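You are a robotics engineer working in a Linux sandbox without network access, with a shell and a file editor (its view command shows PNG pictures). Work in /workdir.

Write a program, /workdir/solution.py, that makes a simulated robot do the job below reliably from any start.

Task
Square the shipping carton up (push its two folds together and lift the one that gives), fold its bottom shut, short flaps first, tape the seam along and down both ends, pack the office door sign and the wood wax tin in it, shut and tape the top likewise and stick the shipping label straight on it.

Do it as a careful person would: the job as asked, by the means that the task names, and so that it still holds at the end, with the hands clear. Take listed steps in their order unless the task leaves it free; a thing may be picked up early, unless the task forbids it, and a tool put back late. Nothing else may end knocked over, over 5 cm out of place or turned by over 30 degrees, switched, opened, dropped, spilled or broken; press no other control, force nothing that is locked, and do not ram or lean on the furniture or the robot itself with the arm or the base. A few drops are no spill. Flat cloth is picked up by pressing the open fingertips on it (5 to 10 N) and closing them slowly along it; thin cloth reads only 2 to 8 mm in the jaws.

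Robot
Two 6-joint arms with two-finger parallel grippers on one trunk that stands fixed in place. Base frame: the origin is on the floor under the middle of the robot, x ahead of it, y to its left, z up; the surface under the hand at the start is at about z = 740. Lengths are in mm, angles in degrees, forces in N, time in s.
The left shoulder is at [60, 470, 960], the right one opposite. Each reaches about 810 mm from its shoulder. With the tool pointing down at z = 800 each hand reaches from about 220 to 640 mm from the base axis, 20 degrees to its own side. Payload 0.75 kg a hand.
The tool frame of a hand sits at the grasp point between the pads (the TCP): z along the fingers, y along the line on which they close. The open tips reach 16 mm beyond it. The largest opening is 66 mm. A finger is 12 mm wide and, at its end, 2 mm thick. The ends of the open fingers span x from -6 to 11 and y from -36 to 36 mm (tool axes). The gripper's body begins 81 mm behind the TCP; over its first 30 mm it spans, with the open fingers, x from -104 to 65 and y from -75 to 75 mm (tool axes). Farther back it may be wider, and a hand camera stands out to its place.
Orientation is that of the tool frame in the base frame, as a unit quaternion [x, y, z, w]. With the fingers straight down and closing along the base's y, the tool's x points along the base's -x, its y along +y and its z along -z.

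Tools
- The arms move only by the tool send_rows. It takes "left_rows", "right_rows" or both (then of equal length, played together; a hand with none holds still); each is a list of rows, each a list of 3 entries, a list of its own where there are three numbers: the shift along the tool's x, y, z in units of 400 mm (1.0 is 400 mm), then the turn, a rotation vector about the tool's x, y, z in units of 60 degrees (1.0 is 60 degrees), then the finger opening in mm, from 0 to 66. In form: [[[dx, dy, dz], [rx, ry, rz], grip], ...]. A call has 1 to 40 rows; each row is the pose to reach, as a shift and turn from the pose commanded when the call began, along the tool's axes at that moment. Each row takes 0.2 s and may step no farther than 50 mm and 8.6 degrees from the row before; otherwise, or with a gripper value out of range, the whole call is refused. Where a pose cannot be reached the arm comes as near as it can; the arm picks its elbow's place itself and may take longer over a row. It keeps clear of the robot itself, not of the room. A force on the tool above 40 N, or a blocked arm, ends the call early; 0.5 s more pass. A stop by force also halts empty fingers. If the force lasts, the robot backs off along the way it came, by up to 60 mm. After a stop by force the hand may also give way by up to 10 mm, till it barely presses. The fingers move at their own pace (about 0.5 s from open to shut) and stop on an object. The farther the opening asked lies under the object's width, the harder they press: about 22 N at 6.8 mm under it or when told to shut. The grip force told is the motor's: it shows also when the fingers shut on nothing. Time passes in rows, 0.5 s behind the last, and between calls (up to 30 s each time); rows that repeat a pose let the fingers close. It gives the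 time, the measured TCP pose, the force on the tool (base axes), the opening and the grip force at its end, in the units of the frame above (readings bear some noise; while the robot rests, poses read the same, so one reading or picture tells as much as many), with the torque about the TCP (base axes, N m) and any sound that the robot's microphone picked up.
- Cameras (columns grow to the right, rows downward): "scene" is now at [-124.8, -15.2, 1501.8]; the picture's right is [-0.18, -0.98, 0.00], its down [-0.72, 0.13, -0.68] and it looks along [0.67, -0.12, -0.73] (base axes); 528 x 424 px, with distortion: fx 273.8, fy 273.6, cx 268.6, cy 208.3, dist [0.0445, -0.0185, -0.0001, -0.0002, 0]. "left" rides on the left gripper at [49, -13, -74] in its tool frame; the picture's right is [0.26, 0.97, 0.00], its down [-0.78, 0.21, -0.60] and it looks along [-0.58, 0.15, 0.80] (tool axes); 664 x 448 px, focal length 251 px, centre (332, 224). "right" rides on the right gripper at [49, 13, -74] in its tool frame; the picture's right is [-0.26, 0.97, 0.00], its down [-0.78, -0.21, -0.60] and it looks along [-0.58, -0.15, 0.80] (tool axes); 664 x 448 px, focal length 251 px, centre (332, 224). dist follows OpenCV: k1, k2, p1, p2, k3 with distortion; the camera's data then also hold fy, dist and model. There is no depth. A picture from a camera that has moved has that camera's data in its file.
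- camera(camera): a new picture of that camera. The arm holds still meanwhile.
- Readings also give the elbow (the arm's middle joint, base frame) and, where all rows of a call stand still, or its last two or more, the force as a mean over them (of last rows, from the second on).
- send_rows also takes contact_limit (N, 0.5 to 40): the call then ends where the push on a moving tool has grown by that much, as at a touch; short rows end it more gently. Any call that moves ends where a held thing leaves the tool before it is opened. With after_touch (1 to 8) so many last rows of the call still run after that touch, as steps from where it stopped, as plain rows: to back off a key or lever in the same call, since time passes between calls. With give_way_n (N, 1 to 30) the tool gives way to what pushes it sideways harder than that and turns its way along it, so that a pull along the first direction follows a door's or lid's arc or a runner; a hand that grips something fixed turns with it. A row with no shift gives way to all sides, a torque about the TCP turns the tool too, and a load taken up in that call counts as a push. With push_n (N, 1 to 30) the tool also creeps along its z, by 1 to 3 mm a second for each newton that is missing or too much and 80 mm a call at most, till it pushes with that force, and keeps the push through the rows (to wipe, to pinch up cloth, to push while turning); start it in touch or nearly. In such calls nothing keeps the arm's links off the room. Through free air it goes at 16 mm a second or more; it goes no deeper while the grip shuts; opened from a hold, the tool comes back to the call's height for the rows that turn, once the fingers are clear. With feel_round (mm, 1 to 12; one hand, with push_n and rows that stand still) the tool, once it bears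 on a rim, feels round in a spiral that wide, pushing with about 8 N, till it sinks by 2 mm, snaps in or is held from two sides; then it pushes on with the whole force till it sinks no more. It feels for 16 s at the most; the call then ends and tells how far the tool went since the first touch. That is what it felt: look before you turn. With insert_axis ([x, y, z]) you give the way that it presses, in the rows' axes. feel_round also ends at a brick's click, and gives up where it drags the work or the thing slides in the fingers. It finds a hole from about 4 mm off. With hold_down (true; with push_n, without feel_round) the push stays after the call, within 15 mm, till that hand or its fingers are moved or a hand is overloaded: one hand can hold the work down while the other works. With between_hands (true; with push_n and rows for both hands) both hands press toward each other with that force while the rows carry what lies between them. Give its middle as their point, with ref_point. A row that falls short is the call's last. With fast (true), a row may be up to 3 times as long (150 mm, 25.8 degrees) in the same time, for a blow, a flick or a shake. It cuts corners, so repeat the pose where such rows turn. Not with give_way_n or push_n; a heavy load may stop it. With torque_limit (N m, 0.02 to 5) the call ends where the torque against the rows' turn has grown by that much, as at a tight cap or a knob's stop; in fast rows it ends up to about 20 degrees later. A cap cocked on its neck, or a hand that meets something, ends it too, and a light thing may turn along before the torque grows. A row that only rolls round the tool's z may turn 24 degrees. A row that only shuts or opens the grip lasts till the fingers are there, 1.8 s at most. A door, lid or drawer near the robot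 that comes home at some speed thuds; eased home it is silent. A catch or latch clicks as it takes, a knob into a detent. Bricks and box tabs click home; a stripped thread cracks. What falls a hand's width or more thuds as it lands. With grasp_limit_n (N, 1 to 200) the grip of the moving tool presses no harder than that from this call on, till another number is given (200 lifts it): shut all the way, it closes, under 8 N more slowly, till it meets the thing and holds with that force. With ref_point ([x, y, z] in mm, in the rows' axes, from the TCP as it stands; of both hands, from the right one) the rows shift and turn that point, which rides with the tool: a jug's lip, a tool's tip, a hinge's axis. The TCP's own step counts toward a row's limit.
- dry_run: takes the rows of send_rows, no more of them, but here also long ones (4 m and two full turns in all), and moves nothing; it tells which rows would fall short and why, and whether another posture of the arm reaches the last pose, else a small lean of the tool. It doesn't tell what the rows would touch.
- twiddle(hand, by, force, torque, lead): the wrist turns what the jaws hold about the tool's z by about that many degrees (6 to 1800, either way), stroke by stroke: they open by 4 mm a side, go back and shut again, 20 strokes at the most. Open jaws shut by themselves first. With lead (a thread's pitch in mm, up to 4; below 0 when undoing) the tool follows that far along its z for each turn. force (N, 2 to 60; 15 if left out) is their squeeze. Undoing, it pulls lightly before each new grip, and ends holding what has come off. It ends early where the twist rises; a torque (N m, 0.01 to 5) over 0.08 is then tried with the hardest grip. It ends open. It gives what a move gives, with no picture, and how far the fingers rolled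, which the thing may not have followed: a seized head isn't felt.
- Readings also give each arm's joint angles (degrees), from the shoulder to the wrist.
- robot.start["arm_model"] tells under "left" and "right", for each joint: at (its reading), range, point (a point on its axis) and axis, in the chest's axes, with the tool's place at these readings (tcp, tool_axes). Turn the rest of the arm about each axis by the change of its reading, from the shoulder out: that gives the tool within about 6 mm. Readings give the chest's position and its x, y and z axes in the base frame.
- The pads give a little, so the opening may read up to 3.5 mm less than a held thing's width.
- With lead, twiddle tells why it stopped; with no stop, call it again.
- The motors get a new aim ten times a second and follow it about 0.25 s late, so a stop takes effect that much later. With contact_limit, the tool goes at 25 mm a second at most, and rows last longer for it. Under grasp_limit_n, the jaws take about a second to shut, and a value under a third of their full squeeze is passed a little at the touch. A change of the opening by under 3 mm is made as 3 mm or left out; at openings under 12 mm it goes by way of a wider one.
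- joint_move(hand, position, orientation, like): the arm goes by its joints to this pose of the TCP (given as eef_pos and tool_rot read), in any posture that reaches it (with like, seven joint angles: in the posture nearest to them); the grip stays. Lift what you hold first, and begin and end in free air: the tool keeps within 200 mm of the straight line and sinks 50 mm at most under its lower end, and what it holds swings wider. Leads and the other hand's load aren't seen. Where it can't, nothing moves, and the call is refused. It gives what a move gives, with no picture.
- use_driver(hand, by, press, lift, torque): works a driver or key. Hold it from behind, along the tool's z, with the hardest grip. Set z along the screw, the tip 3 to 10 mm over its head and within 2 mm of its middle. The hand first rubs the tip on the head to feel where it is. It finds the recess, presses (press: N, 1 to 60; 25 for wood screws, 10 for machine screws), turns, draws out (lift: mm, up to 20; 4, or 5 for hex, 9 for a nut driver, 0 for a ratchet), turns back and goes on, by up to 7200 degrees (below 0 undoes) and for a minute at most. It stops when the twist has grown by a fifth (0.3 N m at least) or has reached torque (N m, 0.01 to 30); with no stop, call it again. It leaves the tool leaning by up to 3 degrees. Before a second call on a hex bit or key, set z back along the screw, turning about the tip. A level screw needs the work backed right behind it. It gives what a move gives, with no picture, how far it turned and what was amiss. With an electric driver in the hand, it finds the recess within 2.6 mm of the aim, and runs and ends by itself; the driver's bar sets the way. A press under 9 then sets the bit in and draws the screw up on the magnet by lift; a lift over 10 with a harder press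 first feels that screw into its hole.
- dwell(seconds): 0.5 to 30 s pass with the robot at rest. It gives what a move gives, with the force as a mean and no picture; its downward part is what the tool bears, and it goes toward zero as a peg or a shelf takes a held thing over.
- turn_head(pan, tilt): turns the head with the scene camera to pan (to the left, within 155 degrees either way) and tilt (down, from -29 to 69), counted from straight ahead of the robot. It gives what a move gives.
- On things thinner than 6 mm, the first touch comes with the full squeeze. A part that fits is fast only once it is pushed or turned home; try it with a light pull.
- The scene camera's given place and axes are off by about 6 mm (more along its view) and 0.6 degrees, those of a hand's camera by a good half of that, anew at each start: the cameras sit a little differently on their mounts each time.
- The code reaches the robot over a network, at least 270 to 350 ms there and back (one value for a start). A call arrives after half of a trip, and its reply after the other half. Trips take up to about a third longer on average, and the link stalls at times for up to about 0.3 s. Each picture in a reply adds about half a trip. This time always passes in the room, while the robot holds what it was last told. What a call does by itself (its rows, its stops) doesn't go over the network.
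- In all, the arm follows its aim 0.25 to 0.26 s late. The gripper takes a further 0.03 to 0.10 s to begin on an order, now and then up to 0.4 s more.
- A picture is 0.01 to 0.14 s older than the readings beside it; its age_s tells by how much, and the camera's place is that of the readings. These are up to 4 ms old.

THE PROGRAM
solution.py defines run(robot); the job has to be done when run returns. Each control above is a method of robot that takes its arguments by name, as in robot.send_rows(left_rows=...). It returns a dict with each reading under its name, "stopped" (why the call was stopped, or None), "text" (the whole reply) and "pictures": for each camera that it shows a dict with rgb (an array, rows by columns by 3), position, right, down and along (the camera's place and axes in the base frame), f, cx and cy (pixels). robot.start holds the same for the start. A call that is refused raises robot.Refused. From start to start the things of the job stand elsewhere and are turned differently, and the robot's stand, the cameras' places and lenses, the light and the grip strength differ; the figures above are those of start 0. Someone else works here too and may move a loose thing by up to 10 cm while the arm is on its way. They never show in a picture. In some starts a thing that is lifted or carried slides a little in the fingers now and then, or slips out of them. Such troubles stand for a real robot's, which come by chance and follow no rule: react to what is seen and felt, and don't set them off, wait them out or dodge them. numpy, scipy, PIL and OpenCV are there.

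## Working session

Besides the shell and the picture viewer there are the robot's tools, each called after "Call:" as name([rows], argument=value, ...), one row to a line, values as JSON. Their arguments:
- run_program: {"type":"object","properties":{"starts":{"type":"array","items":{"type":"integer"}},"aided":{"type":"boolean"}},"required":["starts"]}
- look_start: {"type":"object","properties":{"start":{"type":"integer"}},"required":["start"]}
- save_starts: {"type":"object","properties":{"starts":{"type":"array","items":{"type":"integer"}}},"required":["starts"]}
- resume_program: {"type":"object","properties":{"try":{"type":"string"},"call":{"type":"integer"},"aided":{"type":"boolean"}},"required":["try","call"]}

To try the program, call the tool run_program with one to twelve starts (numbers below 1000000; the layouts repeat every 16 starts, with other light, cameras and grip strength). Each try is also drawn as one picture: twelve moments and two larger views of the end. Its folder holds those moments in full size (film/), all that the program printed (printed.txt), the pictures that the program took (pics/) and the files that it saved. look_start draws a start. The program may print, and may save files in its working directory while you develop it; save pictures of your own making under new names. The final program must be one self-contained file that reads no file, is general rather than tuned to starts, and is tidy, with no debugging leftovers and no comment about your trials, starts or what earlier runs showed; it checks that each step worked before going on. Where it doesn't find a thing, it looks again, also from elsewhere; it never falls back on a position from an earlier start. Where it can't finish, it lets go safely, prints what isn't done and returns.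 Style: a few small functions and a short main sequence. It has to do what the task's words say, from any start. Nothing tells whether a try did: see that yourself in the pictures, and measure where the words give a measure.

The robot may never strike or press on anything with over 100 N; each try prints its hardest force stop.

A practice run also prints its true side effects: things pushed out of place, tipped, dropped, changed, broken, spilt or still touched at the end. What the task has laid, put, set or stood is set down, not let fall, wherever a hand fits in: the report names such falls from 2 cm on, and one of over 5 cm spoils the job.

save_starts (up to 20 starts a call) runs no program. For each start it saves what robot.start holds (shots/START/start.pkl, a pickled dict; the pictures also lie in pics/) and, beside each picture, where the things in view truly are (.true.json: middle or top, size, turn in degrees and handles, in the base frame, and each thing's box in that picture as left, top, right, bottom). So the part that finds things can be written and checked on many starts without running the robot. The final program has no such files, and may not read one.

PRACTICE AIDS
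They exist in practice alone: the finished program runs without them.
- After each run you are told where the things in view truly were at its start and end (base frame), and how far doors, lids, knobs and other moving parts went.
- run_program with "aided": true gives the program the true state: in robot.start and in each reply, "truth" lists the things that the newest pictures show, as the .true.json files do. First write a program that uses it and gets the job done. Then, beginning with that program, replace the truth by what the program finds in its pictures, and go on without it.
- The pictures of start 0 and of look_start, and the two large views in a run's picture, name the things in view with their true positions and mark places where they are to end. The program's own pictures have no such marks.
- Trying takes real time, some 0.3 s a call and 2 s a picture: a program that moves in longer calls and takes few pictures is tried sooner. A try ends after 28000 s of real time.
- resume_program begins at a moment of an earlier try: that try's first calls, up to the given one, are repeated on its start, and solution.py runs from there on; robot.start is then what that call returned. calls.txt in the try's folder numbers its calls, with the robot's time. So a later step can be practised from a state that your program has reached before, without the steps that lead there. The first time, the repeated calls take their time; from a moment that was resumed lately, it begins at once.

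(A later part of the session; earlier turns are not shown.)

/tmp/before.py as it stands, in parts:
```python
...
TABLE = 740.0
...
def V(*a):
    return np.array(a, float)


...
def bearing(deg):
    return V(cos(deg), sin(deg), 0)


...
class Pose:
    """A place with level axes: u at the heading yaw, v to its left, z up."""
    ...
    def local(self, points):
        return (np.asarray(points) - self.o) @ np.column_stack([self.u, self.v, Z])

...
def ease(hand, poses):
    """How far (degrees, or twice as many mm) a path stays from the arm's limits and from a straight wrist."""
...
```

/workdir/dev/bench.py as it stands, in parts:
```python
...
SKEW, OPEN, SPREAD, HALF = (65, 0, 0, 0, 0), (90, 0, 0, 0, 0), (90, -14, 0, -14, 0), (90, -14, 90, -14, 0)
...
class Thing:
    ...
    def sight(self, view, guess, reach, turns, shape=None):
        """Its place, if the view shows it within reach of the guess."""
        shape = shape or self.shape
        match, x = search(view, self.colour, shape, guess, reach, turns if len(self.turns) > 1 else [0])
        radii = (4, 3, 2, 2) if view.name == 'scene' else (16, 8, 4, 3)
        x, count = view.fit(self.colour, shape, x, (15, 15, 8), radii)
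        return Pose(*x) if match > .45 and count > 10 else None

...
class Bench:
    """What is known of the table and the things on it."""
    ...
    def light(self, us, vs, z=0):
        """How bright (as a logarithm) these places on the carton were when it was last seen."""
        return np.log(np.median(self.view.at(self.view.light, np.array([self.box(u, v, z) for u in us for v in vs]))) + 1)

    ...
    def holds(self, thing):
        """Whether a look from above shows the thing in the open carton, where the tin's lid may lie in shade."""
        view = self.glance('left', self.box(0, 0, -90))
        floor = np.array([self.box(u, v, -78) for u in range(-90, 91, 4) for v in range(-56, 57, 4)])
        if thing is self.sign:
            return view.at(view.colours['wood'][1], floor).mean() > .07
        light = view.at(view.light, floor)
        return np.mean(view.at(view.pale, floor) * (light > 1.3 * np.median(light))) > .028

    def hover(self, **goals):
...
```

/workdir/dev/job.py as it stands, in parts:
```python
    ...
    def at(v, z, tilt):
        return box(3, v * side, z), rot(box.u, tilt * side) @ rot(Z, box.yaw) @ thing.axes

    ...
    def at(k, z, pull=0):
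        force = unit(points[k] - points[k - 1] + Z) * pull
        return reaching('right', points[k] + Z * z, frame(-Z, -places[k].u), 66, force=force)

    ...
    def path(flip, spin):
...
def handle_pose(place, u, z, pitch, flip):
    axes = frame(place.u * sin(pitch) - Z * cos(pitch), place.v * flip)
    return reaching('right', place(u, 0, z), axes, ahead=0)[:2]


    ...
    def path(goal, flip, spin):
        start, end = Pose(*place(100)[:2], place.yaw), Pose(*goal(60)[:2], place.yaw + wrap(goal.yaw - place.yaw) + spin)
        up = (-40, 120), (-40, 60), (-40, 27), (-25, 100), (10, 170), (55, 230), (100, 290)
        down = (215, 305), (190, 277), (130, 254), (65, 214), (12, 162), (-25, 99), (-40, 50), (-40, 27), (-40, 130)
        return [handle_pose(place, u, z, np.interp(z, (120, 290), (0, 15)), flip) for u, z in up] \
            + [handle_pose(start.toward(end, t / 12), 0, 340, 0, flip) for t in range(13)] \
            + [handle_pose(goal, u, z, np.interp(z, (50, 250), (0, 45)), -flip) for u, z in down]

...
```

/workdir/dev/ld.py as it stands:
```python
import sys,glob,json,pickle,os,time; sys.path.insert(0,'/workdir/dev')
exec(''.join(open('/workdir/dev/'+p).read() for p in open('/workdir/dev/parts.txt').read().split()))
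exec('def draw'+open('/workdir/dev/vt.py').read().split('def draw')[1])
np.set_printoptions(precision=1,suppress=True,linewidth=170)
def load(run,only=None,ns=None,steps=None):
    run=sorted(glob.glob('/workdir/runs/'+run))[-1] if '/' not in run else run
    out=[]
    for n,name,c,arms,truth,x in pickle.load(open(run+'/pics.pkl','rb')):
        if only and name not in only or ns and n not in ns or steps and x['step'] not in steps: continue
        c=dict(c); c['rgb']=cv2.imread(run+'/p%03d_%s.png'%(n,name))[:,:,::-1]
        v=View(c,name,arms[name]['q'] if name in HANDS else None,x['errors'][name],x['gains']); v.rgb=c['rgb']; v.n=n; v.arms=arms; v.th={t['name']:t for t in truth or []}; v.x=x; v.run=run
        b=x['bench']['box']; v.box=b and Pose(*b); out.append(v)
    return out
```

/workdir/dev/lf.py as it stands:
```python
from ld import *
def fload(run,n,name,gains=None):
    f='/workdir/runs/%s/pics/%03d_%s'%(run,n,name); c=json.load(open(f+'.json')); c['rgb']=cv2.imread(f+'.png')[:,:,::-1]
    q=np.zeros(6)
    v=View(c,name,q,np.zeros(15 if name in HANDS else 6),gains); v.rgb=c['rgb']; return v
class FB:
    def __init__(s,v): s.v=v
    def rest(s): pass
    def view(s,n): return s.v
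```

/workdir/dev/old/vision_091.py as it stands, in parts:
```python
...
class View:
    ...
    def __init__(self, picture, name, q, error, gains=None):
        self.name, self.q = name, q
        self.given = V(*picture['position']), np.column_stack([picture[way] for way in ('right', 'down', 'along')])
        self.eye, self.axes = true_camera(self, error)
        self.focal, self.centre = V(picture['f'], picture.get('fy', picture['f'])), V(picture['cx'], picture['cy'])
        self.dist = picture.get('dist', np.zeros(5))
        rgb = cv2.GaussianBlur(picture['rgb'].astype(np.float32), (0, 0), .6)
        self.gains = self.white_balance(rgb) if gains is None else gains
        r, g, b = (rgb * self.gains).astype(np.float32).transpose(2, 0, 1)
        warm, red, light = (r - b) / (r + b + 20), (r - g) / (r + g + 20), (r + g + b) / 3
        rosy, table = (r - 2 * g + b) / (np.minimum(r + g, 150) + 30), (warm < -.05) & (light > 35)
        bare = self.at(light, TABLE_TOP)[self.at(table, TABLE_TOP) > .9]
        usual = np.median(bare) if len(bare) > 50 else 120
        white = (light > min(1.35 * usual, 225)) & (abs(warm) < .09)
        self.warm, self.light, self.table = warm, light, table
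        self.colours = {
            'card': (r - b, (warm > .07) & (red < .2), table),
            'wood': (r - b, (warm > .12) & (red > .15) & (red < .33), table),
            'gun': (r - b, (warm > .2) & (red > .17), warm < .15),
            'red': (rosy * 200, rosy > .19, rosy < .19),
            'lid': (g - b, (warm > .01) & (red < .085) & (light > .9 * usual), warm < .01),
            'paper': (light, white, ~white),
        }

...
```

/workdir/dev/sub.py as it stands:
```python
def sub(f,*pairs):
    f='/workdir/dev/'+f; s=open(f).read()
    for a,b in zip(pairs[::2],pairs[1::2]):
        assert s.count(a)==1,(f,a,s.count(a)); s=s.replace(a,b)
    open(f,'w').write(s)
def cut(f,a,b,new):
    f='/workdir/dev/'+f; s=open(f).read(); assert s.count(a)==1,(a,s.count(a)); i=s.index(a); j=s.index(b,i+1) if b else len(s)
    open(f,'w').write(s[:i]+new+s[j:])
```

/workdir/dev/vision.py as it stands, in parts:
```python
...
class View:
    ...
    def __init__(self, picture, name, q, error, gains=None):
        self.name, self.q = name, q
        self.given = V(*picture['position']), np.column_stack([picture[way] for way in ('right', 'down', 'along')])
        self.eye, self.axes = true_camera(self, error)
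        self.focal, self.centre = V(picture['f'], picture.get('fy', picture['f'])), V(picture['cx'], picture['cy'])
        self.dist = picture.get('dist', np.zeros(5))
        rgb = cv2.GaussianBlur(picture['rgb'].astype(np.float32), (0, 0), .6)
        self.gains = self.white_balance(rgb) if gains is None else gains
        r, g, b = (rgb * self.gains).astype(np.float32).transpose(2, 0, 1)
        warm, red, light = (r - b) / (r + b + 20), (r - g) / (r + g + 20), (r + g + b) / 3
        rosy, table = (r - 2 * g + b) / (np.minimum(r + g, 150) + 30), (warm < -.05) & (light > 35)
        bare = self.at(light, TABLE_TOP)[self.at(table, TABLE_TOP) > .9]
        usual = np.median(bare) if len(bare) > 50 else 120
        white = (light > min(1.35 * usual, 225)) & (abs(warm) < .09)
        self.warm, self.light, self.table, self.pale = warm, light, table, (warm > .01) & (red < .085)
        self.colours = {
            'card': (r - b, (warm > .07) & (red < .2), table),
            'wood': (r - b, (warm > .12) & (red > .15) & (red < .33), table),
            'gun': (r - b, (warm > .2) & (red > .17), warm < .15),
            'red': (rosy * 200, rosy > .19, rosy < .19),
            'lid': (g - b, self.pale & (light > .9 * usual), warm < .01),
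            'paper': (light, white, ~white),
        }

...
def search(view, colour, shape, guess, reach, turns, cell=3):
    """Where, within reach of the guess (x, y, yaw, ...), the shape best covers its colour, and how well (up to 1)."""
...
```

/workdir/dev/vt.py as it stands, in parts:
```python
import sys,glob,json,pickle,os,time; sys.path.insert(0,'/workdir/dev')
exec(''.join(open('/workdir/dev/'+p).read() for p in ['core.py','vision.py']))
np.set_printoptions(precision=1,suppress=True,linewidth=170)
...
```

View /tmp/m.png

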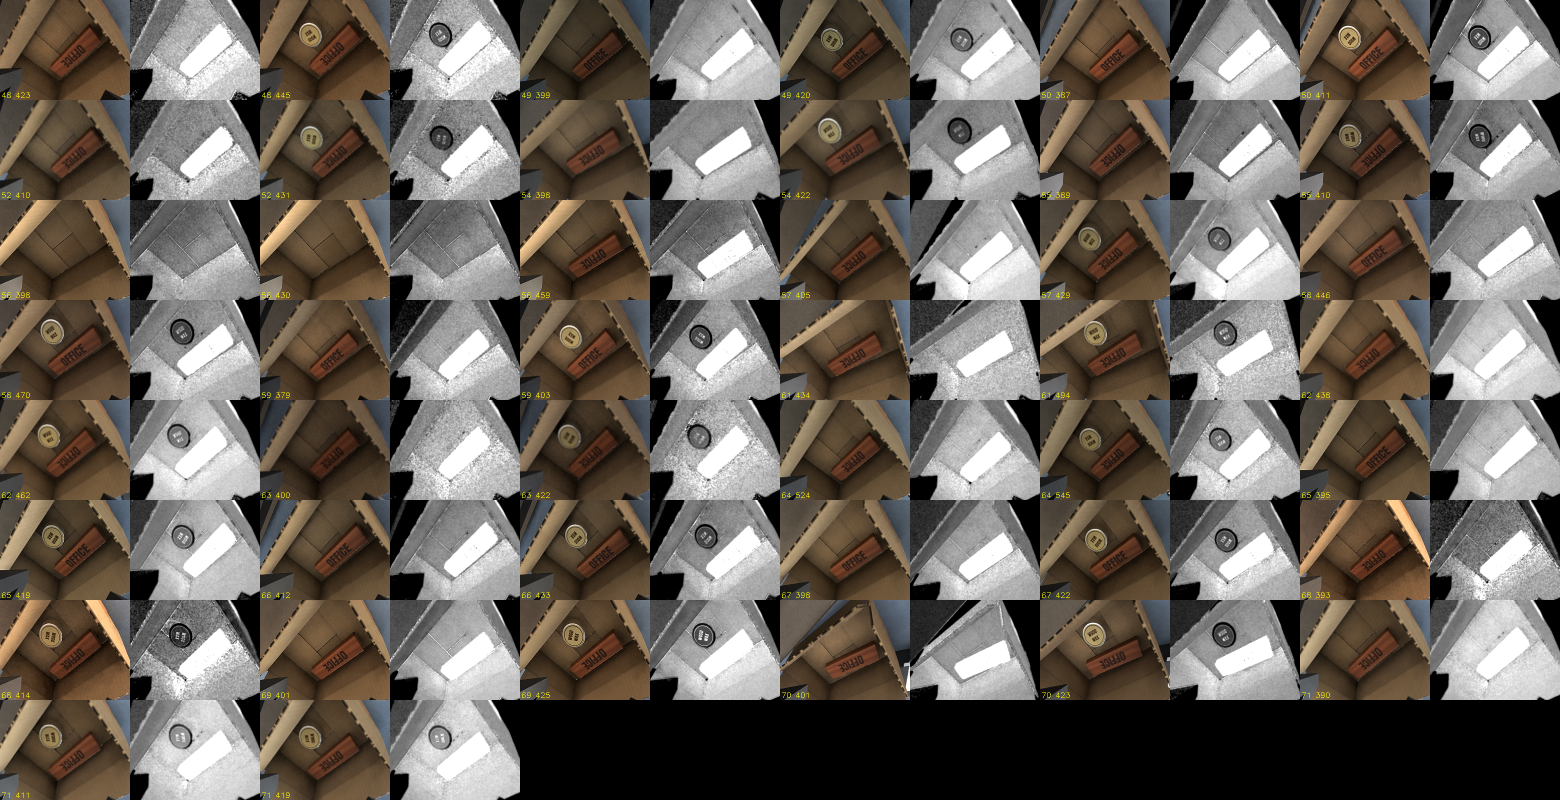

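```bash
cd /workdir/dev; cat > h2.py <<'E'
from lf import *
import glob,os,sys
np.set_printoptions(precision=3)
H=json.load(open('/tmp/holds.json'))
for r,hs in H.items():
    g=fload(r,2,'left').gains
    for n in hs[:4]:
        sc=max(int(os.path.basename(f)[:3]) for f in glob.glob('../runs/%s/pics/*_scene.png'%r) if int(os.path.basename(f)[:3])<n and True)
        v=fload(r,n,'left',g)
        rgb=cv2.GaussianBlur(v.rgb.astype(np.float32),(0,0),.6)*g
        rr,gg,bb=rgb.transpose(2,0,1); red=(rr-gg)/(rr+gg+20)
        e=json.load(open('../runs/%s/pics/%03d_left.json'%(r,n)))['position']
        x=V(e[0]+103,-90,-35)
        x=search(v,'card',upright,V(*x,*SPREAD),60,range(-15,16,5),5)[1] if 0 else x
        # floor polygon in pixels
        poly=np.array([[235,85],[310,155],[425,70],[345,-10],[300,-10]])
        m=np.zeros(red.shape,np.uint8); cv2.fillPoly(m,[poly],1); m=m>0
        R,L=red[m],v.light[m]; d=R-np.median(R)
        print(r[-2:],n,'med %.3f'%np.median(R),'sign %.3f (old %.3f)'%(np.mean(d>.06),v.colours['wood'][1][m].mean()),'tin',*['%.3f'%np.mean((d<-t)&(L>1.3*np.median(L))) for t in (.01,.015,.02,.025)],'old %.3f'%np.mean(v.pale[m]*(L>1.3*np.median(L))))
E
python3 h2.py
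```

```text
48 423 med 0.114 sign 0.240 (old 0.249) tin 0.093 0.089 0.079 0.067 old 0.051
48 445 med 0.115 sign 0.261 (old 0.278) tin 0.134 0.131 0.127 0.119 old 0.109
49 399 med 0.106 sign 0.188 (old 0.193) tin 0.129 0.050 0.009 0.000 old 0.005
49 420 med 0.104 sign 0.193 (old 0.199) tin 0.159 0.091 0.077 0.066 old 0.079
50 387 med 0.107 sign 0.199 (old 0.206) tin 0.022 0.020 0.013 0.008 old 0.011
50 411 med 0.106 sign 0.230 (old 0.240) tin 0.114 0.108 0.087 0.079 old 0.082
52 410 med 0.095 sign 0.220 (old 0.222) tin 0.014 0.002 0.000 0.000 old 0.014
52 431 med 0.094 sign 0.221 (old 0.223) tin 0.094 0.091 0.089 0.086 old 0.096
54 398 med 0.096 sign 0.253 (old 0.255) tin 0.001 0.000 0.000 0.000 old 0.000
54 422 med 0.094 sign 0.266 (old 0.269) tin 0.104 0.103 0.102 0.100 old 0.105
55 389 med 0.087 sign 0.250 (old 0.249) tin 0.011 0.003 0.000 0.000 old 0.067
55 410 med 0.087 sign 0.240 (old 0.238) tin 0.096 0.086 0.079 0.074 old 0.141
56 398 med 0.084 sign 0.000 (old 0.000) tin 0.068 0.024 0.009 0.002 old 0.111
56 430 med 0.083 sign 0.000 (old 0.000) tin 0.069 0.022 0.008 0.002 old 0.120
56 459 med 0.083 sign 0.208 (old 0.205) tin 0.068 0.021 0.008 0.002 old 0.146
56 480 med 0.084 sign 0.231 (old 0.227) tin 0.148 0.104 0.089 0.082 old 0.175
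57 405 med 0.108 sign 0.176 (old 0.181) tin 0.120 0.112 0.068 0.008 old 0.019
57 429 med 0.107 sign 0.234 (old 0.238) tin 0.185 0.146 0.099 0.082 old 0.088
58 446 med 0.100 sign 0.241 (old 0.245) tin 0.035 0.004 0.000 0.000 old 0.004
58 470 med 0.099 sign 0.261 (old 0.265) tin 0.116 0.104 0.096 0.090 old 0.105
59 379 med 0.105 sign 0.202 (old 0.208) tin 0.117 0.117 0.117 0.115 old 0.117
59 403 med 0.103 sign 0.229 (old 0.234) tin 0.168 0.167 0.163 0.156 old 0.164
61 434 med 0.110 sign 0.215 (old 0.221) tin 0.172 0.164 0.151 0.114 old 0.112
61 494 med 0.108 sign 0.222 (old 0.228) tin 0.253 0.243 0.215 0.147 old 0.185
62 438 med 0.123 sign 0.229 (old 0.241) tin 0.138 0.138 0.132 0.084 old 0.000
62 462 med 0.121 sign 0.240 (old 0.254) tin 0.179 0.177 0.166 0.126 old 0.049
63 400 med 0.115 sign 0.223 (old 0.233) tin 0.115 0.104 0.069 0.028 old 0.005
63 422 med 0.113 sign 0.238 (old 0.250) tin 0.175 0.157 0.129 0.105 old 0.093
64 524 med 0.116 sign 0.168 (old 0.174) tin 0.227 0.227 0.226 0.211 old 0.140
64 545 med 0.114 sign 0.201 (old 0.208) tin 0.212 0.211 0.204 0.174 old 0.123
65 395 med 0.116 sign 0.187 (old 0.196) tin 0.144 0.144 0.142 0.128 old 0.052
65 419 med 0.114 sign 0.216 (old 0.227) tin 0.171 0.170 0.166 0.145 old 0.101
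66 412 med 0.095 sign 0.219 (old 0.223) tin 0.074 0.023 0.008 0.002 old 0.074
66 433 med 0.093 sign 0.171 (old 0.172) tin 0.123 0.098 0.084 0.076 old 0.134
67 398 med 0.103 sign 0.174 (old 0.178) tin 0.212 0.208 0.191 0.164 old 0.200
67 422 med 0.101 sign 0.171 (old 0.174) tin 0.275 0.270 0.253 0.198 old 0.268
68 393 med 0.087 sign 0.190 (old 0.188) tin 0.108 0.054 0.019 0.008 old 0.157
68 414 med 0.088 sign 0.211 (old 0.210) tin 0.129 0.113 0.102 0.093 old 0.148
69 401 med 0.109 sign 0.166 (old 0.171) tin 0.157 0.156 0.155 0.153 old 0.154
69 425 med 0.108 sign 0.200 (old 0.209) tin 0.180 0.179 0.179 0.177 old 0.177
70 401 med 0.101 sign 0.157 (old 0.159) tin 0.036 0.014 0.003 0.000 old 0.012
70 423 med 0.099 sign 0.195 (old 0.198) tin 0.149 0.094 0.088 0.084 old 0.103
71 390 med 0.132 sign 0.231 (old 0.244) tin 0.092 0.092 0.092 0.090 old 0.004
71 411 med 0.130 sign 0.194 (old 0.207) tin 0.145 0.144 0.140 0.134 old 0.031
71 419 med 0.129 sign 0.189 (old 0.199) tin 0.174 0.173 0.169 0.157 old 0.028
71 439 med 0.129 sign 0.194 (old 0.205) tin 0.170 0.168 0.164 0.152 old 0.028
```

```bash
cd /workdir/dev; cat > h3.py <<'E'
from lf import *
import glob,os,sys
np.set_printoptions(precision=0)
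H=json.load(open('/tmp/holds.json'))
for r,hs in H.items():
    g=fload(r,2,'left').gains
    for n in hs[:4]:
        v=fload(r,n,'left',g)
        rgb=cv2.GaussianBlur(v.rgb.astype(np.float32),(0,0),.6)*g
        rr,gg,bb=rgb.transpose(2,0,1); red=(rr-gg)/(rr+gg+20)
        e=json.load(open('../runs/%s/pics/%03d_left.json'%(r,n)))['position']
        box=Pose(e[0]+103,e[1]-180,-35,TABLE+107)
        floor=np.array([box(u,w,-78) for u in range(-90,91,4) for w in range(-56,57,4)])
        R,L=(np.median(v.at(i,floor)) for i in (red,v.light))
        res=[]
        for shape,inside,turns in ((sign_shape,red>R+.06,range(-40,41,10)),(tin_shape,(red<R-.012)&(v.light>1.3*L),[0]),(tin_shape,(v.light>1.3*L),[0])):
            v.colours['p']=None,inside,~inside
            m,x=search(v,'p',shape,box.values,80,turns); res.append('%.2f %s'%(m,box.local(V(*x[:2],0))[:2]))
        print(r[-2:],n,'%.3f'%R,*res)
E
python3 h3.py
```

```text
48 423 0.132 0.46 [-23.  39.] 0.42 [-51. -32.] 0.52 [-46. -29.]
48 445 0.135 0.44 [-26.  37.] 0.62 [-79.   3.] 0.60 [-81.   6.]
49 399 0.112 0.55 [29. 31.] 0.19 [-13. -39.] 0.39 [-25. -32.]
49 420 0.111 0.55 [27. 30.] 0.66 [-36. -22.] 0.57 [-40. -17.]
50 387 0.115 0.52 [ 0. 52.] 0.23 [-38.  17.] 0.65 [-62.  26.]
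50 411 0.120 0.53 [-6. 51.] 0.66 [-64.  14.] 0.56 [-39. -23.]
52 410 0.101 0.52 [ 4. 47.] 0.26 [-37. -26.] 0.63 [-34. -24.]
52 431 0.100 0.54 [ 6. 48.] 0.73 [-58.   4.] 0.57 [-59.   6.]
54 398 0.099 0.57 [-0. 73.] 0.20 [-67. -40.] 0.55 [-59.  43.]
54 422 0.099 0.57 [-2. 72.] 0.77 [-60.  28.] 0.59 [-36.   4.]
55 389 0.117 0.53 [-28.  24.] 0.65 [-83.  -7.] 0.65 [-83.  -7.]
55 410 0.119 0.55 [-23.  28.] 0.61 [-79. -18.] 0.61 [-79. -18.]
56 398 0.094 -0.03 [ 77. -42.] 0.48 [-72.  30.] 0.47 [-72.  34.]
56 430 0.093 -0.03 [54. 59.] 0.44 [-77.  37.] 0.46 [-75.  39.]
56 459 0.112 0.35 [-17.  61.] 0.46 [-46.  -7.] 0.46 [-46.  -7.]
56 480 0.114 0.33 [-25.  56.] 0.50 [-52. -15.] 0.50 [-52. -15.]
57 405 0.142 0.46 [ 4. 10.] 0.35 [-43. -27.] 0.35 [-43. -27.]
57 429 0.143 0.48 [-3.  9.] 0.71 [-64. -23.] 0.71 [-64. -23.]
58 446 0.122 0.40 [-11.  47.] 0.51 [-40. -21.] 0.51 [-40. -21.]
58 470 0.123 0.40 [-14.  45.] 0.54 [-75.  13.] 0.54 [-75.  13.]
59 379 0.126 0.54 [-23.  43.] 0.37 [-46. -29.] 0.41 [-45. -24.]
59 403 0.125 0.51 [-31.  44.] 0.52 [-83.   8.] 0.51 [-83.   8.]
61 434 0.119 0.51 [-23.  64.] 0.20 [-42.  29.] 0.38 [-50.  -2.]
61 494 0.119 0.50 [-25.  67.] 0.50 [-76.  31.] 0.45 [-54.  -1.]
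62 438 0.131 0.50 [20. 14.] 0.21 [-30. -46.] 0.59 [-52.  -4.]
62 462 0.129 0.50 [18. 16.] 0.74 [-50. -17.] 0.73 [-50. -17.]
63 400 0.131 0.53 [13.  2.] 0.48 [-64. -19.] 0.53 [-64. -19.]
63 422 0.129 0.52 [12.  4.] 0.64 [-56. -35.] 0.64 [-56. -35.]
64 524 0.127 0.47 [-5. 33.] 0.25 [-44. -16.] 0.70 [-69.  14.]
64 545 0.126 0.49 [-3. 42.] 0.79 [-69.  -1.] 0.62 [-69.  -1.]
65 395 0.120 0.62 [23. 35.] 0.19 [-27.  -4.] 0.36 [ -6. -33.]
65 419 0.119 0.63 [17. 38.] 0.69 [-43. -12.] 0.68 [-43. -12.]
66 412 0.104 0.56 [-9. 71.] 0.23 [-60.  28.] 0.57 [-68.  40.]
66 433 0.101 0.54 [ 3. 79.] 0.77 [-61.  30.] 0.57 [-64.  29.]
67 398 0.110 0.54 [13. 34.] 0.29 [-103.   12.] 0.61 [-50.   9.]
67 422 0.111 0.52 [ 8. 35.] 0.70 [-50.  -2.] 0.60 [-51.   5.]
68 393 0.101 0.49 [12. 45.] 0.49 [-59.  21.] 0.67 [-59.  21.]
68 414 0.109 0.48 [10. 44.] 0.61 [-63.   7.] 0.60 [-63.   7.]
69 401 0.111 0.57 [19. 61.] 0.42 [-78. -25.] 0.65 [-52.  33.]
69 425 0.112 0.57 [13. 60.] 0.72 [-53.  18.] 0.62 [-27.  -8.]
70 401 0.103 0.44 [27. 77.] 0.32 [ -21. -106.] 0.62 [-43.  40.]
70 423 0.102 0.44 [15. 84.] 0.69 [-47.  41.] 0.57 [-48.  43.]
71 390 0.137 0.59 [-19.  16.] 0.18 [86.  9.] 0.22 [-13.  13.]
71 411 0.136 0.53 [-11.  21.] 0.73 [-77. -21.] 0.73 [-77. -21.]
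71 419 0.135 0.54 [-5. 22.] 0.72 [-73. -22.] 0.72 [-73. -22.]
71 439 0.136 0.54 [-5. 18.] 0.74 [-71. -24.] 0.74 [-71. -24.]
```

```bash
cd /workdir/dev; cat > h4.py <<'E'
from lf import *
import glob,os,sys
np.set_printoptions(precision=0)
for run in sorted(glob.glob('../runs/0[78]*')+glob.glob('../runs/090*'))[-60:]:
    if not os.path.exists(run+'/pics.pkl'): continue
    ps=pickle.load(open(run+'/pics.pkl','rb'))
    ns=[p[0] for p in ps if p[1]=='left' and p[0]>20 and 40<p[2]['position'][1]<140 and p[2]['position'][2]>1070 and p[2]['position'][0]<330]
    if not ns: continue
    for v in load(run,['left'],ns):
        g=v.gains; box=v.box.at(TABLE+107)
        rgb=cv2.GaussianBlur(v.rgb.astype(np.float32),(0,0),.6)*g
        rr,gg,bb=rgb.transpose(2,0,1); red=(rr-gg)/(rr+gg+20)
        floor=np.array([box(u,w,-78) for u in range(-90,91,4) for w in range(-56,57,4)])
        r,l=(v.at(i,floor) for i in (red,v.light)); R,L=np.median(r),np.median(l)
        inside=(red<R-.015)&(v.light>1.3*L)
        v.colours['p']=None,inside,~inside
        m,x=search(v,'p',tin_shape,box.values,80,[0])
        print(run[8:],v.n,v.x['step'],'%.3f'%R,'sign %.2f'%np.mean(r>R+.06),'tin',*['%.3f'%np.mean((r<R-t)&(l>1.3*L)) for t in (.01,.015,.02)],'old %.3f'%np.mean((r<.085)&(l>1.3*L)),'%.2f %s'%(m,box.local(V(*x[:2],0))[:2]))
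E
python3 h4.py
```

```text
080_start0 379 12 0.126 sign 0.37 tin 0.007 0.001 0.000 old 0.000 0.29 [ -9. -68.]
080_start0 399 13 0.125 sign 0.35 tin 0.100 0.094 0.092 old 0.069 0.81 [  6. -39.]
080_start15 332 12 0.114 sign 0.31 tin 0.012 0.002 0.001 old 0.000 0.19 [  8. -26.]
080_start15 352 13 0.112 sign 0.33 tin 0.085 0.080 0.079 old 0.068 0.68 [ 10. -32.]
080_start15 536 18 0.022 sign 0.25 tin 0.002 0.000 0.000 old 0.328 0.20 [29. 15.]
080_start8 361 12 0.100 sign 0.36 tin 0.009 0.000 0.000 old 0.000 0.23 [ 63. -46.]
080_start8 384 13 0.098 sign 0.37 tin 0.087 0.087 0.084 old 0.087 0.75 [  6. -39.]
080_start8 597 18 0.000 sign 0.20 tin 0.000 0.000 0.000 old 0.116 0.19 [  9. -79.]
081_start1 358 12 0.107 sign 0.31 tin 0.001 0.000 0.000 old 0.000 0.22 [ 78. -72.]
081_start1 378 13 0.107 sign 0.34 tin 0.101 0.099 0.096 old 0.096 0.73 [  7. -32.]
081_start7 338 12 0.101 sign 0.34 tin 0.030 0.009 0.001 old 0.004 0.22 [ 34. -58.]
081_start7 360 13 0.098 sign 0.35 tin 0.103 0.098 0.095 old 0.099 0.73 [  1. -36.]
090_start19 384 12 0.115 sign 0.37 tin 0.000 0.000 0.000 old 0.000 0.42 [ 23. -77.]
090_start19 407 13 0.114 sign 0.35 tin 0.090 0.089 0.088 old 0.078 0.68 [  7. -35.]
090_start20 358 12 0.127 sign 0.36 tin 0.000 0.000 0.000 old 0.000 0.42 [ 23. -76.]
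090_start20 381 13 0.125 sign 0.35 tin 0.083 0.083 0.082 old 0.050 0.72 [  5. -39.]
090_start21 374 12 0.100 sign 0.33 tin 0.005 0.000 0.000 old 0.000 0.26 [  3. -78.]
090_start21 397 13 0.100 sign 0.34 tin 0.094 0.086 0.083 old 0.086 0.71 [  5. -36.]
090_start21 405 13 0.100 sign 0.33 tin 0.090 0.087 0.085 old 0.087 0.68 [  5. -33.]
090_start22 356 12 0.110 sign 0.39 tin 0.001 0.000 0.000 old 0.000 0.25 [-40. -69.]
090_start22 379 13 0.111 sign 0.37 tin 0.085 0.085 0.084 old 0.081 0.62 [  1. -36.]
090_start23 364 12 0.114 sign 0.35 tin 0.004 0.000 0.000 old 0.000 0.38 [ 37. -76.]
090_start23 387 13 0.115 sign 0.34 tin 0.088 0.084 0.079 old 0.070 0.75 [  5. -36.]
090_start26 393 12 0.109 sign 0.36 tin 0.025 0.023 0.019 old 0.013 0.28 [-22. -79.]
090_start26 416 13 0.107 sign 0.36 tin 0.135 0.131 0.118 old 0.113 0.72 [  2. -39.]
090_start27 341 12 0.098 sign 0.34 tin 0.001 0.000 0.000 old 0.000 0.23 [ 78. -78.]
090_start27 364 13 0.098 sign 0.36 tin 0.094 0.094 0.094 old 0.094 0.79 [  1. -36.]
090_start28 362 12 0.102 sign 0.34 tin 0.008 0.000 0.000 old 0.000 0.27 [  0. -78.]
090_start28 385 13 0.101 sign 0.35 tin 0.096 0.089 0.084 old 0.088 0.76 [  2. -39.]
090_start30 445 12 0.107 sign 0.37 tin 0.017 0.004 0.000 old 0.000 0.41 [ 17. -77.]
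090_start30 468 13 0.107 sign 0.37 tin 0.097 0.091 0.091 old 0.090 0.72 [  6. -39.]
090_start41 415 12 0.111 sign 0.36 tin 0.001 0.000 0.000 old 0.000 0.43 [ 24. -77.]
090_start41 438 13 0.112 sign 0.35 tin 0.094 0.094 0.092 old 0.089 0.77 [  8. -39.]
```

```bash
cd /workdir/dev; cat > h5.py <<'E'
from lf import *
import glob,os,sys
np.set_printoptions(precision=0)
H=json.load(open('/tmp/holds.json'))
for r,hs in H.items():
    if len(hs)<2: continue
    g=fload(r,2,'left').gains
    ns=[int(os.path.basename(f)[:3]) for f in sorted(glob.glob('../runs/%s/pics/*_left.png'%r))]
    b=Bench(None)
    for n in [k for k in ns if hs[0]<k<hs[1]][-1:]:
        v=fload(r,n,'left',g)
        rgb=cv2.GaussianBlur(v.rgb.astype(np.float32),(0,0),.6)*g
        rr,gg,bb=rgb.transpose(2,0,1); red=(rr-gg)/(rr+gg+20)
        c=v.eye+v.axes[:,2]*(TABLE+26-v.eye[2])/v.axes[2,2]
        m,x=search(v,'lid',tin_shape,V(*c[:2],0),150,[0])
        pts=np.array([V(*x[:2],TABLE+26)+bearing(a)*q for a in range(0,360,20) for q in (8,14,19)])
        print(r,n,'%.2f'%m,'red %.3f'%np.median(v.at(red,pts)),'warm %.3f'%np.median(v.at(v.warm,pts)))
E
python3 h5.py; cd ..; cat runs/093_start60/printed.txt; ls runs/093_start60/pics | grep png | awk -F_ '$1>=255' | tr '\n' ' '
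```

```text
091_start48 428 0.90 red 0.052 warm 0.212
091_start49 404 0.86 red 0.059 warm 0.216
091_start50 392 0.85 red 0.021 warm 0.157
091_start52 415 0.92 red 0.042 warm 0.179
091_start54 403 0.93 red 0.058 warm 0.219
091_start55 394 0.91 red 0.037 warm 0.178
091_start56 402 0.44 red 0.118 warm 0.171
091_start57 410 0.84 red 0.039 warm 0.182
091_start58 451 0.89 red 0.048 warm 0.176
091_start59 384 0.81 red 0.037 warm 0.159
093_start61 475 0.88 red 0.057 warm 0.211
093_start62 443 0.94 red 0.056 warm 0.198
093_start63 405 0.90 red 0.043 warm 0.189
093_start64 529 0.88 red 0.045 warm 0.180
093_start65 400 0.87 red 0.032 warm 0.154
093_start66 417 0.90 red 0.035 warm 0.188
093_start67 403 0.95 red 0.035 warm 0.151
093_start68 398 0.87 red -0.045 warm 0.065
093_start69 406 0.87 red 0.026 warm 0.168
093_start70 406 0.86 red 0.054 warm 0.209
093_start71 395 0.81 red 0.060 warm 0.214
Trouble: stopped in row 10 (right hand): the held thing left the tool; the commanded pose is now the measured one
Trouble: stopped in row 27 (right hand): the held thing left the tool; the commanded pose is now the measured one
Trouble: the tape gun was missed
Trouble: the tape gun does not stay in sight
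Not done: shut and tape the bottom, put the tape gun back, turn the carton over, spread its long top flaps, pack the door sign, pack the wax tin, fold the first short top flap, fold the second short top flap, shut and tape the top, put the tape gun back again, stick the label on
260_scene.png 264_scene.png 270_scene.png 271_scene.png 274_right.png 290_scene.png 291_scene.png 292_scene.png 296_scene.png 302_scene.png 303_scene.png 306_right.png 327_scene.png 328_scene.png 329_scene.png 333_scene.png 339_scene.png 340_scene.png 343_right.png 357_scene.png 358_scene.png 359_scene.png 363_scene.png 369_scene.png 370_scene.png 373_right.png 375_right.png 377_right.png 379_right.png 381_right.png 
```

```bash
cd /workdir; cat > /tmp/c.py <<'E'
import cv2,numpy as np
d='runs/093_start60/pics/'
t=[]
for n in (271,290,303,327,340,357):
    im=cv2.imread(d+'%03d_scene.png'%n)[100:330,300:528]
    im=cv2.resize(im,(448,448),interpolation=cv2.INTER_CUBIC); cv2.putText(im,str(n),(5,20),0,.7,(0,255,255),2); t.append(im)
a=np.vstack([np.hstack(t[:3]),np.hstack(t[3:])])
b=np.hstack([cv2.resize(cv2.imread(d+'%03d_right.png'%n),(448,302)) for n in (306,343,373)])
cv2.imwrite('/tmp/m.png',np.vstack([a,b]))
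E
python3 /tmp/c.py; sed -n 268,345p runs/093_start60/calls.txt | awk '{printf "%s %s %s; ", $1,$2,$4}'
```

```text
268 656.3 send_rows; 269 656.7 camera; 270 657.4 camera; 271 662.7 send_rows; 272 666.2 send_rows; 273 666.6 camera; 274 668.4 send_rows; 275 669.5 send_rows; 276 670.5 send_rows; 277 672.2 send_rows; 278 673.3 send_rows; 279 675.4 send_rows; 280 680.1 send_rows; 281 686.7 send_rows; 282 690.8 send_rows; 283 694.2 send_rows; 284 695.6 send_rows; 285 698.3 send_rows; 286 700.0 send_rows; 287 701.9 send_rows; 288 703.0 joint_move; 289 704.1 joint_move; 290 709.8 send_rows; 291 715.5 send_rows; 292 717.2 send_rows; 293 717.6 camera; 294 718.2 camera; 295 719.0 camera; 296 725.2 send_rows; 297 731.0 send_rows; 298 732.8 send_rows; 299 733.2 camera; 300 734.9 send_rows; 301 736.0 send_rows; 302 737.2 send_rows; 303 740.4 send_rows; 304 742.7 send_rows; 305 743.0 camera; 306 743.9 camera; 307 749.0 send_rows; 308 751.6 send_rows; 309 752.0 camera; 310 753.6 send_rows; 311 754.7 send_rows; 312 755.8 send_rows; 313 757.5 send_rows; 314 759.4 send_rows; 315 760.8 send_rows; 316 763.7 send_rows; 317 765.4 send_rows; 318 770.2 send_rows; 319 775.7 send_rows; 320 781.4 send_rows; 321 783.3 send_rows; 322 783.6 camera; 323 784.2 camera; 324 785.1 camera; 325 791.4 send_rows; 326 797.3 send_rows; 327 799.0 send_rows; 328 799.4 camera; 329 801.2 send_rows; 330 802.3 send_rows; 331 803.4 send_rows; 332 806.4 send_rows; 333 808.7 send_rows; 334 809.1 camera; 335 809.8 camera; 336 815.0 send_rows; 337 817.5 send_rows; 338 817.9 camera; 339 819.6 send_rows; 340 820.0 camera; 341 821.9 send_rows; 342 822.3 camera; 343 823.9 send_rows; 344 824.2 camera; 345 826.0 send_rows; 
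```

View /tmp/m.png

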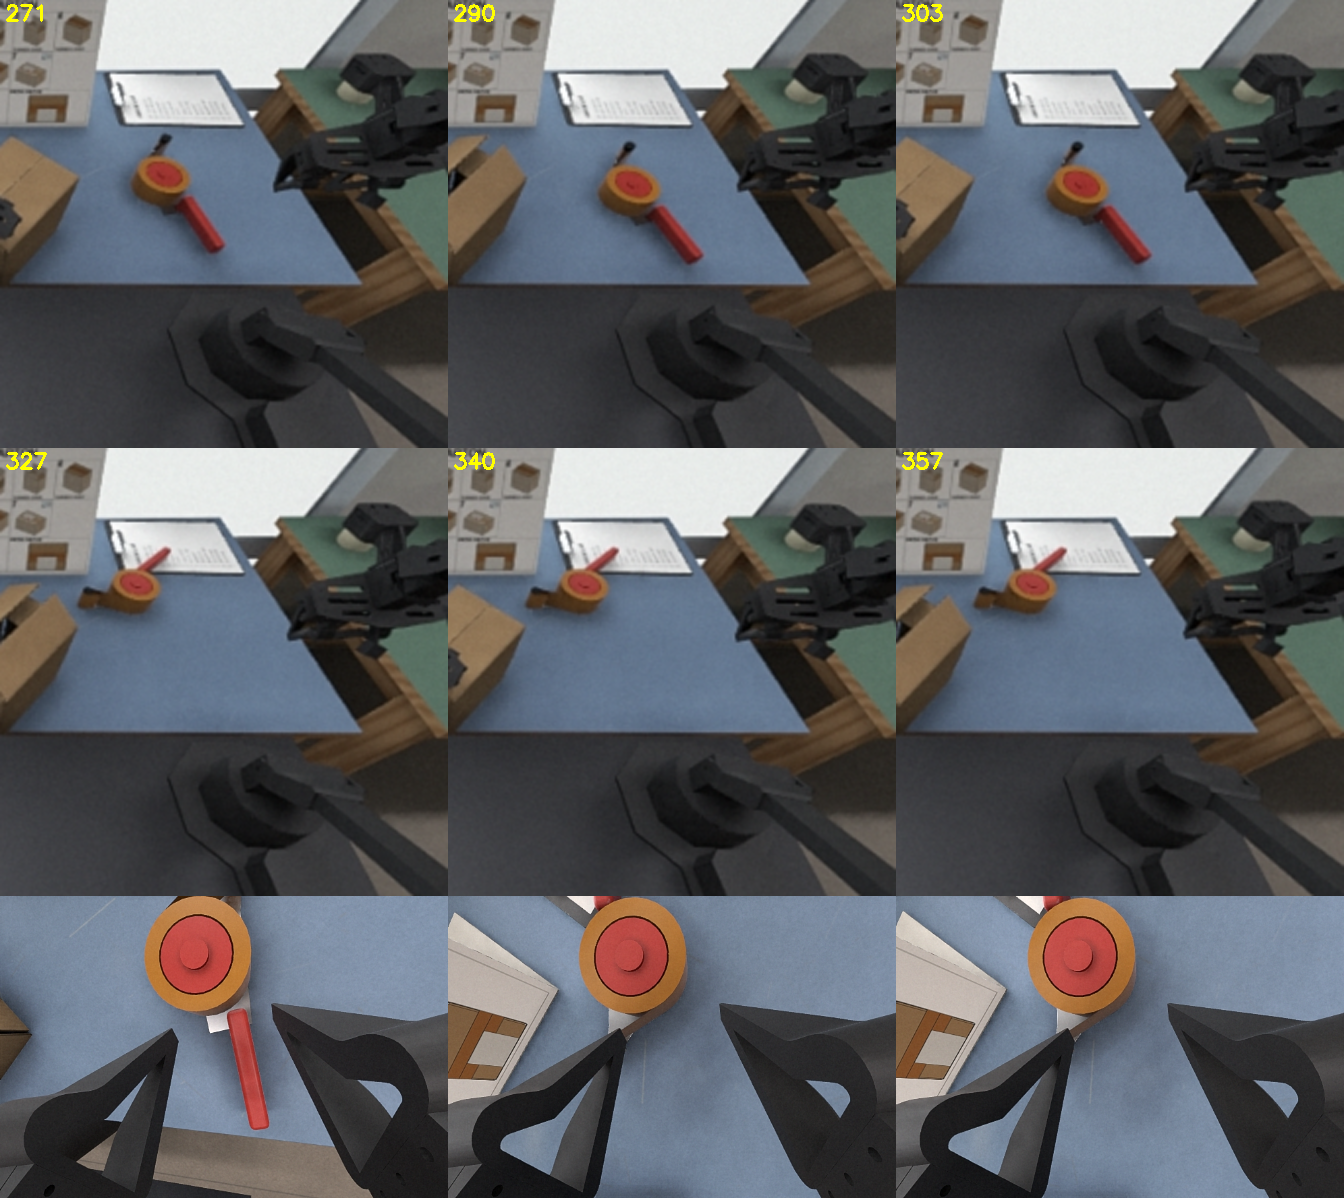

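```bash
cd /workdir/dev; cp job.py old/job_093.py; cp bench.py old/bench_093.py; cp vision.py old/vision_093.py; cat > /tmp/e.py <<'E'
import sys; sys.path.insert(0,'/workdir/dev')
from sub import sub
sub('bench.py','''        """Whether a look from above shows the thing in the open carton, where the tin's lid may lie in shade."""''','''        """Whether a look from above shows the thing in the open carton: the sign redder than its floor, the tin paler."""''',
'''        if thing is self.sign:
            return view.at(view.colours['wood'][1], floor).mean() > .07
        light = view.at(view.light, floor)
        return np.mean(view.at(view.pale, floor) * (light > 1.3 * np.median(light))) > .028
''','''        red, light = view.at(view.red, floor), view.at(view.light, floor)
        if thing is self.sign:
            return np.mean(red > np.median(red) + .06) > .1
        return np.mean((red < np.median(red) - .018) & (light > 1.3 * np.median(light))) > .04
''')
sub('vision.py','''self.warm, self.light, self.table, self.pale = warm, light, table, (warm > .01) & (red < .085)''','''self.warm, self.red, self.light, self.table = warm, red, light, table''',
'''self.pale & (light > .9 * usual)''','''(warm > .01) & (red < .085) & (light > .9 * usual)''')
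E
python3 /tmp/e.py; grep -n "pale" *.py | grep -v '^h[0-9]' | head; cat > h6.py <<'E'
from lf import *
b=Bench(None)
for n in (271,290,327,357):
    v=fload('093_start60',n,'scene')
    t=time.time()
    p=b.gun.sight(v,b.gun.region,290,range(-180,180,5)); print(n,p.values,time.time()-t, search(v,'gun',gun_shape,b.gun.region,290,range(-180,180,5))[0],search(v,'gun',gun_shape,b.gun.region,290,range(-80,81,5))[0])
    h=b.handle.sight(v,b.handle.region,290,range(-90,90,5)); print('  handle',h and h.values, p(-86,-17))
for u in (-43,-86,-126):
  for pitch in (-30,-15,0,15,30):
    print(u,pitch,[round(ease('right',[handle_pose(Pose(*p(u,-17)[:2],p.yaw),0,27,pitch,f)]),1) for f in (1,-1)],handle_pose(Pose(*p(u,-17)[:2],p.yaw),0,27,pitch,1)[1][:,2]@p.v)
E
python3 h6.py; cat xflip.py
```

```text
bench.py:178:        """Whether a look from above shows the thing in the open carton: the sign redder than its floor, the tin paler."""
f5.py:10:        li=v.at(v.light,floor); pale=v.at((v.warm>.01)&(red<.085),floor)
f5.py:11:        s+=' | %s %.3f  %.3f %.3f %.3f'%(ns[v.n],v.at(v.colours['lid'][1],floor).mean(),*[np.mean(pale*(li>k*np.median(li))) for k in(1.3,1.6,2)])
271 [ 443.6 -507.1   10.8] 0.09279084205627441 0.7454715371131897 0.7454715371131897
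  handle [ 366.4 -542.     9.2] [ 362.3 -539.8  740. ]
290 [ 416.2 -545.2   15. ] 0.08678746223449707 0.7706058025360107 0.7706058025360107
  handle [ 341.5 -586.1   13.6] [ 337.6 -584.   740. ]
327 [ 628.3 -487.3  132.4] 0.09000897407531738 0.7351095676422119 0.5620311498641968
  handle [ 686.2 -521.7  -51.1] [ 698.8 -539.4  740. ]
357 [ 628.2 -487.3  132.3] 0.08805632591247559 0.7388226985931396 0.5642858743667603
  handle [ 689.5 -527.2  -50.1] [ 698.6 -539.5  740. ]
-43 -30 [np.float64(13.6), np.float64(13.6)] -2.896421499357908e-17
-43 -15 [np.float64(8.1), np.float64(8.1)] -3.296612049166336e-17
-43 0 [np.float64(4.8), np.float64(4.8)] -0.08489189789925883
-43 15 [np.float64(4.5), np.float64(4.5)] -0.20659978419403566
-43 30 [np.float64(3.4), np.float64(3.4)] -0.3230849100546906
-86 -30 [np.float64(7.0), np.float64(7.0)] -2.896421499357908e-17
-86 -15 [np.float64(3.4), np.float64(3.4)] -0.062399747216226244
-86 0 [np.float64(3.9), np.float64(3.9)] -0.18257403840630343
-86 15 [np.float64(4.3), np.float64(4.3)] -0.2990887167602297
-86 30 [-8.1, -8.1] -0.31910140833444495
-126 -30 [np.float64(1.8), np.float64(1.8)] -0.053566996661133966
-126 -15 [np.float64(2.4), np.float64(2.4)] -0.16552180048846485
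-126 0 [np.float64(3.3), np.float64(3.3)] -0.27720773966678847
-126 15 [np.float64(-4.2), np.float64(-4.2)] -0.3047511133257703
-126 30 [-24.5, -24.5] -0.3066726157691645
def gs(tag):
    g=T('red tape gun'); P_('  GUN',tag,g and (I_(g['centre']),g['yaw'],g.get('tilt'),g.get('handles')))
def exp(bot,bench):
    calibrate(bot,bench); _D.step=1; survey(bot,bench); bench.gun.home=bench.gun.place
    handle=bench.handle; _mark(bot,bench)
    for k in range(2):
        P_('=== flip',k); bench.find(handle); gs('before')
        place = bench.close_in(handle, lambda place: (*handle_pose(place, -90, 170, 0, 1), 60))
        P_('normal?',bench.gun.sight(bot.view('right'), V(*place(86, 17)[:2], place.yaw), 30, range(-10, 11, 5)))
        goal=bench.gun.home if k else Pose(*(bench.gun.home.o[:2]+V(0,-110)),bench.gun.home.yaw+25)
        way = turning_path(place, goal); P_('ease',ease('right',way))
        bot.fly(right=way[0]); bot.move(right=way[1], step=15); bot.settle('right', tolerance=2.5, tries=2); bot.move(right=way[2], step=10)
        handle.take(bot)
        for a,b in (3,5),(5,7),(7,20),(20,21),(21,22),(22,23),(23,25),(25,28):
            bot.push_on(right=way[a:b], step=15 if a<20 else 10, turn=5 if a<20 else 3); bot.view('scene'); gs(b)
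        handle.let_go(bot,60); bot.move(right=way[-1],step=15); bot.rest(); bot.view('scene'); gs('after')
    tidy_gun(bot,bench); gs('end')
LAST=0
```

```bash
cd /workdir; ls runs/092_start50 | head -80 | tr '\n' ' '; grep -n "GUN\|flip\|ease" runs/092_start50/printed.txt | cut -c1-140 | head -30
```

```text
calls.txt film film.png log.txt p002_left.png p003_right.png p007_scene.png p011_left.png p012_right.png p014_left.png p015_right.png p017_left.png p018_right.png p021_left.png p022_right.png p024_left.png p026_left.png p027_right.png p030_right.png p033_left.png p034_right.png p037_scene.png p039_scene.png p040_scene.png p042_right.png p043_right.png p049_scene.png p051_scene.png p054_scene.png p056_scene.png p058_scene.png p060_scene.png p062_scene.png p064_scene.png p069_scene.png p070_scene.png p072_right.png p073_right.png p081_scene.png p083_scene.png p087_scene.png p089_scene.png p091_scene.png p093_scene.png p095_scene.png p097_scene.png p102_scene.png p103_scene.png p104_scene.png pics pics.pkl printed.txt solution.py states.pkl 
```

```bash
cd /workdir; cat > /tmp/c.py <<'E'
import cv2,numpy as np,glob
t=[];b=[]
for r in (50,51,53):
    d='runs/092_start%d/'%r
    sc=sorted(glob.glob(d+'p0[67]*_scene.png')); rt=sorted(glob.glob(d+'p0[67]*_right.png'))
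    n=int(rt[0].split('/p')[1][:3]); s=[f for f in sc if int(f.split('/p')[1][:3])<n][-1]
    t.append(cv2.resize(cv2.imread(s)[100:300,320:520],(448,448),interpolation=cv2.INTER_CUBIC)); b.append(cv2.resize(cv2.imread(rt[0]),(448,302))); print(s,rt[0])
cv2.imwrite('/tmp/m.png',np.vstack([np.hstack(t),np.hstack(b)]))
E
python3 /tmp/c.py
```

```text
runs/092_start50/p070_scene.png runs/092_start50/p072_right.pngTraceback (most recent call last):
  File "/tmp/c.py", line 6, in <module>
    n=int(rt[0].split('/p')[1][:3]); s=[f for f in sc if int(f.split('/p')[1][:3])<n][-1]
          ~~^^^
IndexError: list index out of range
```

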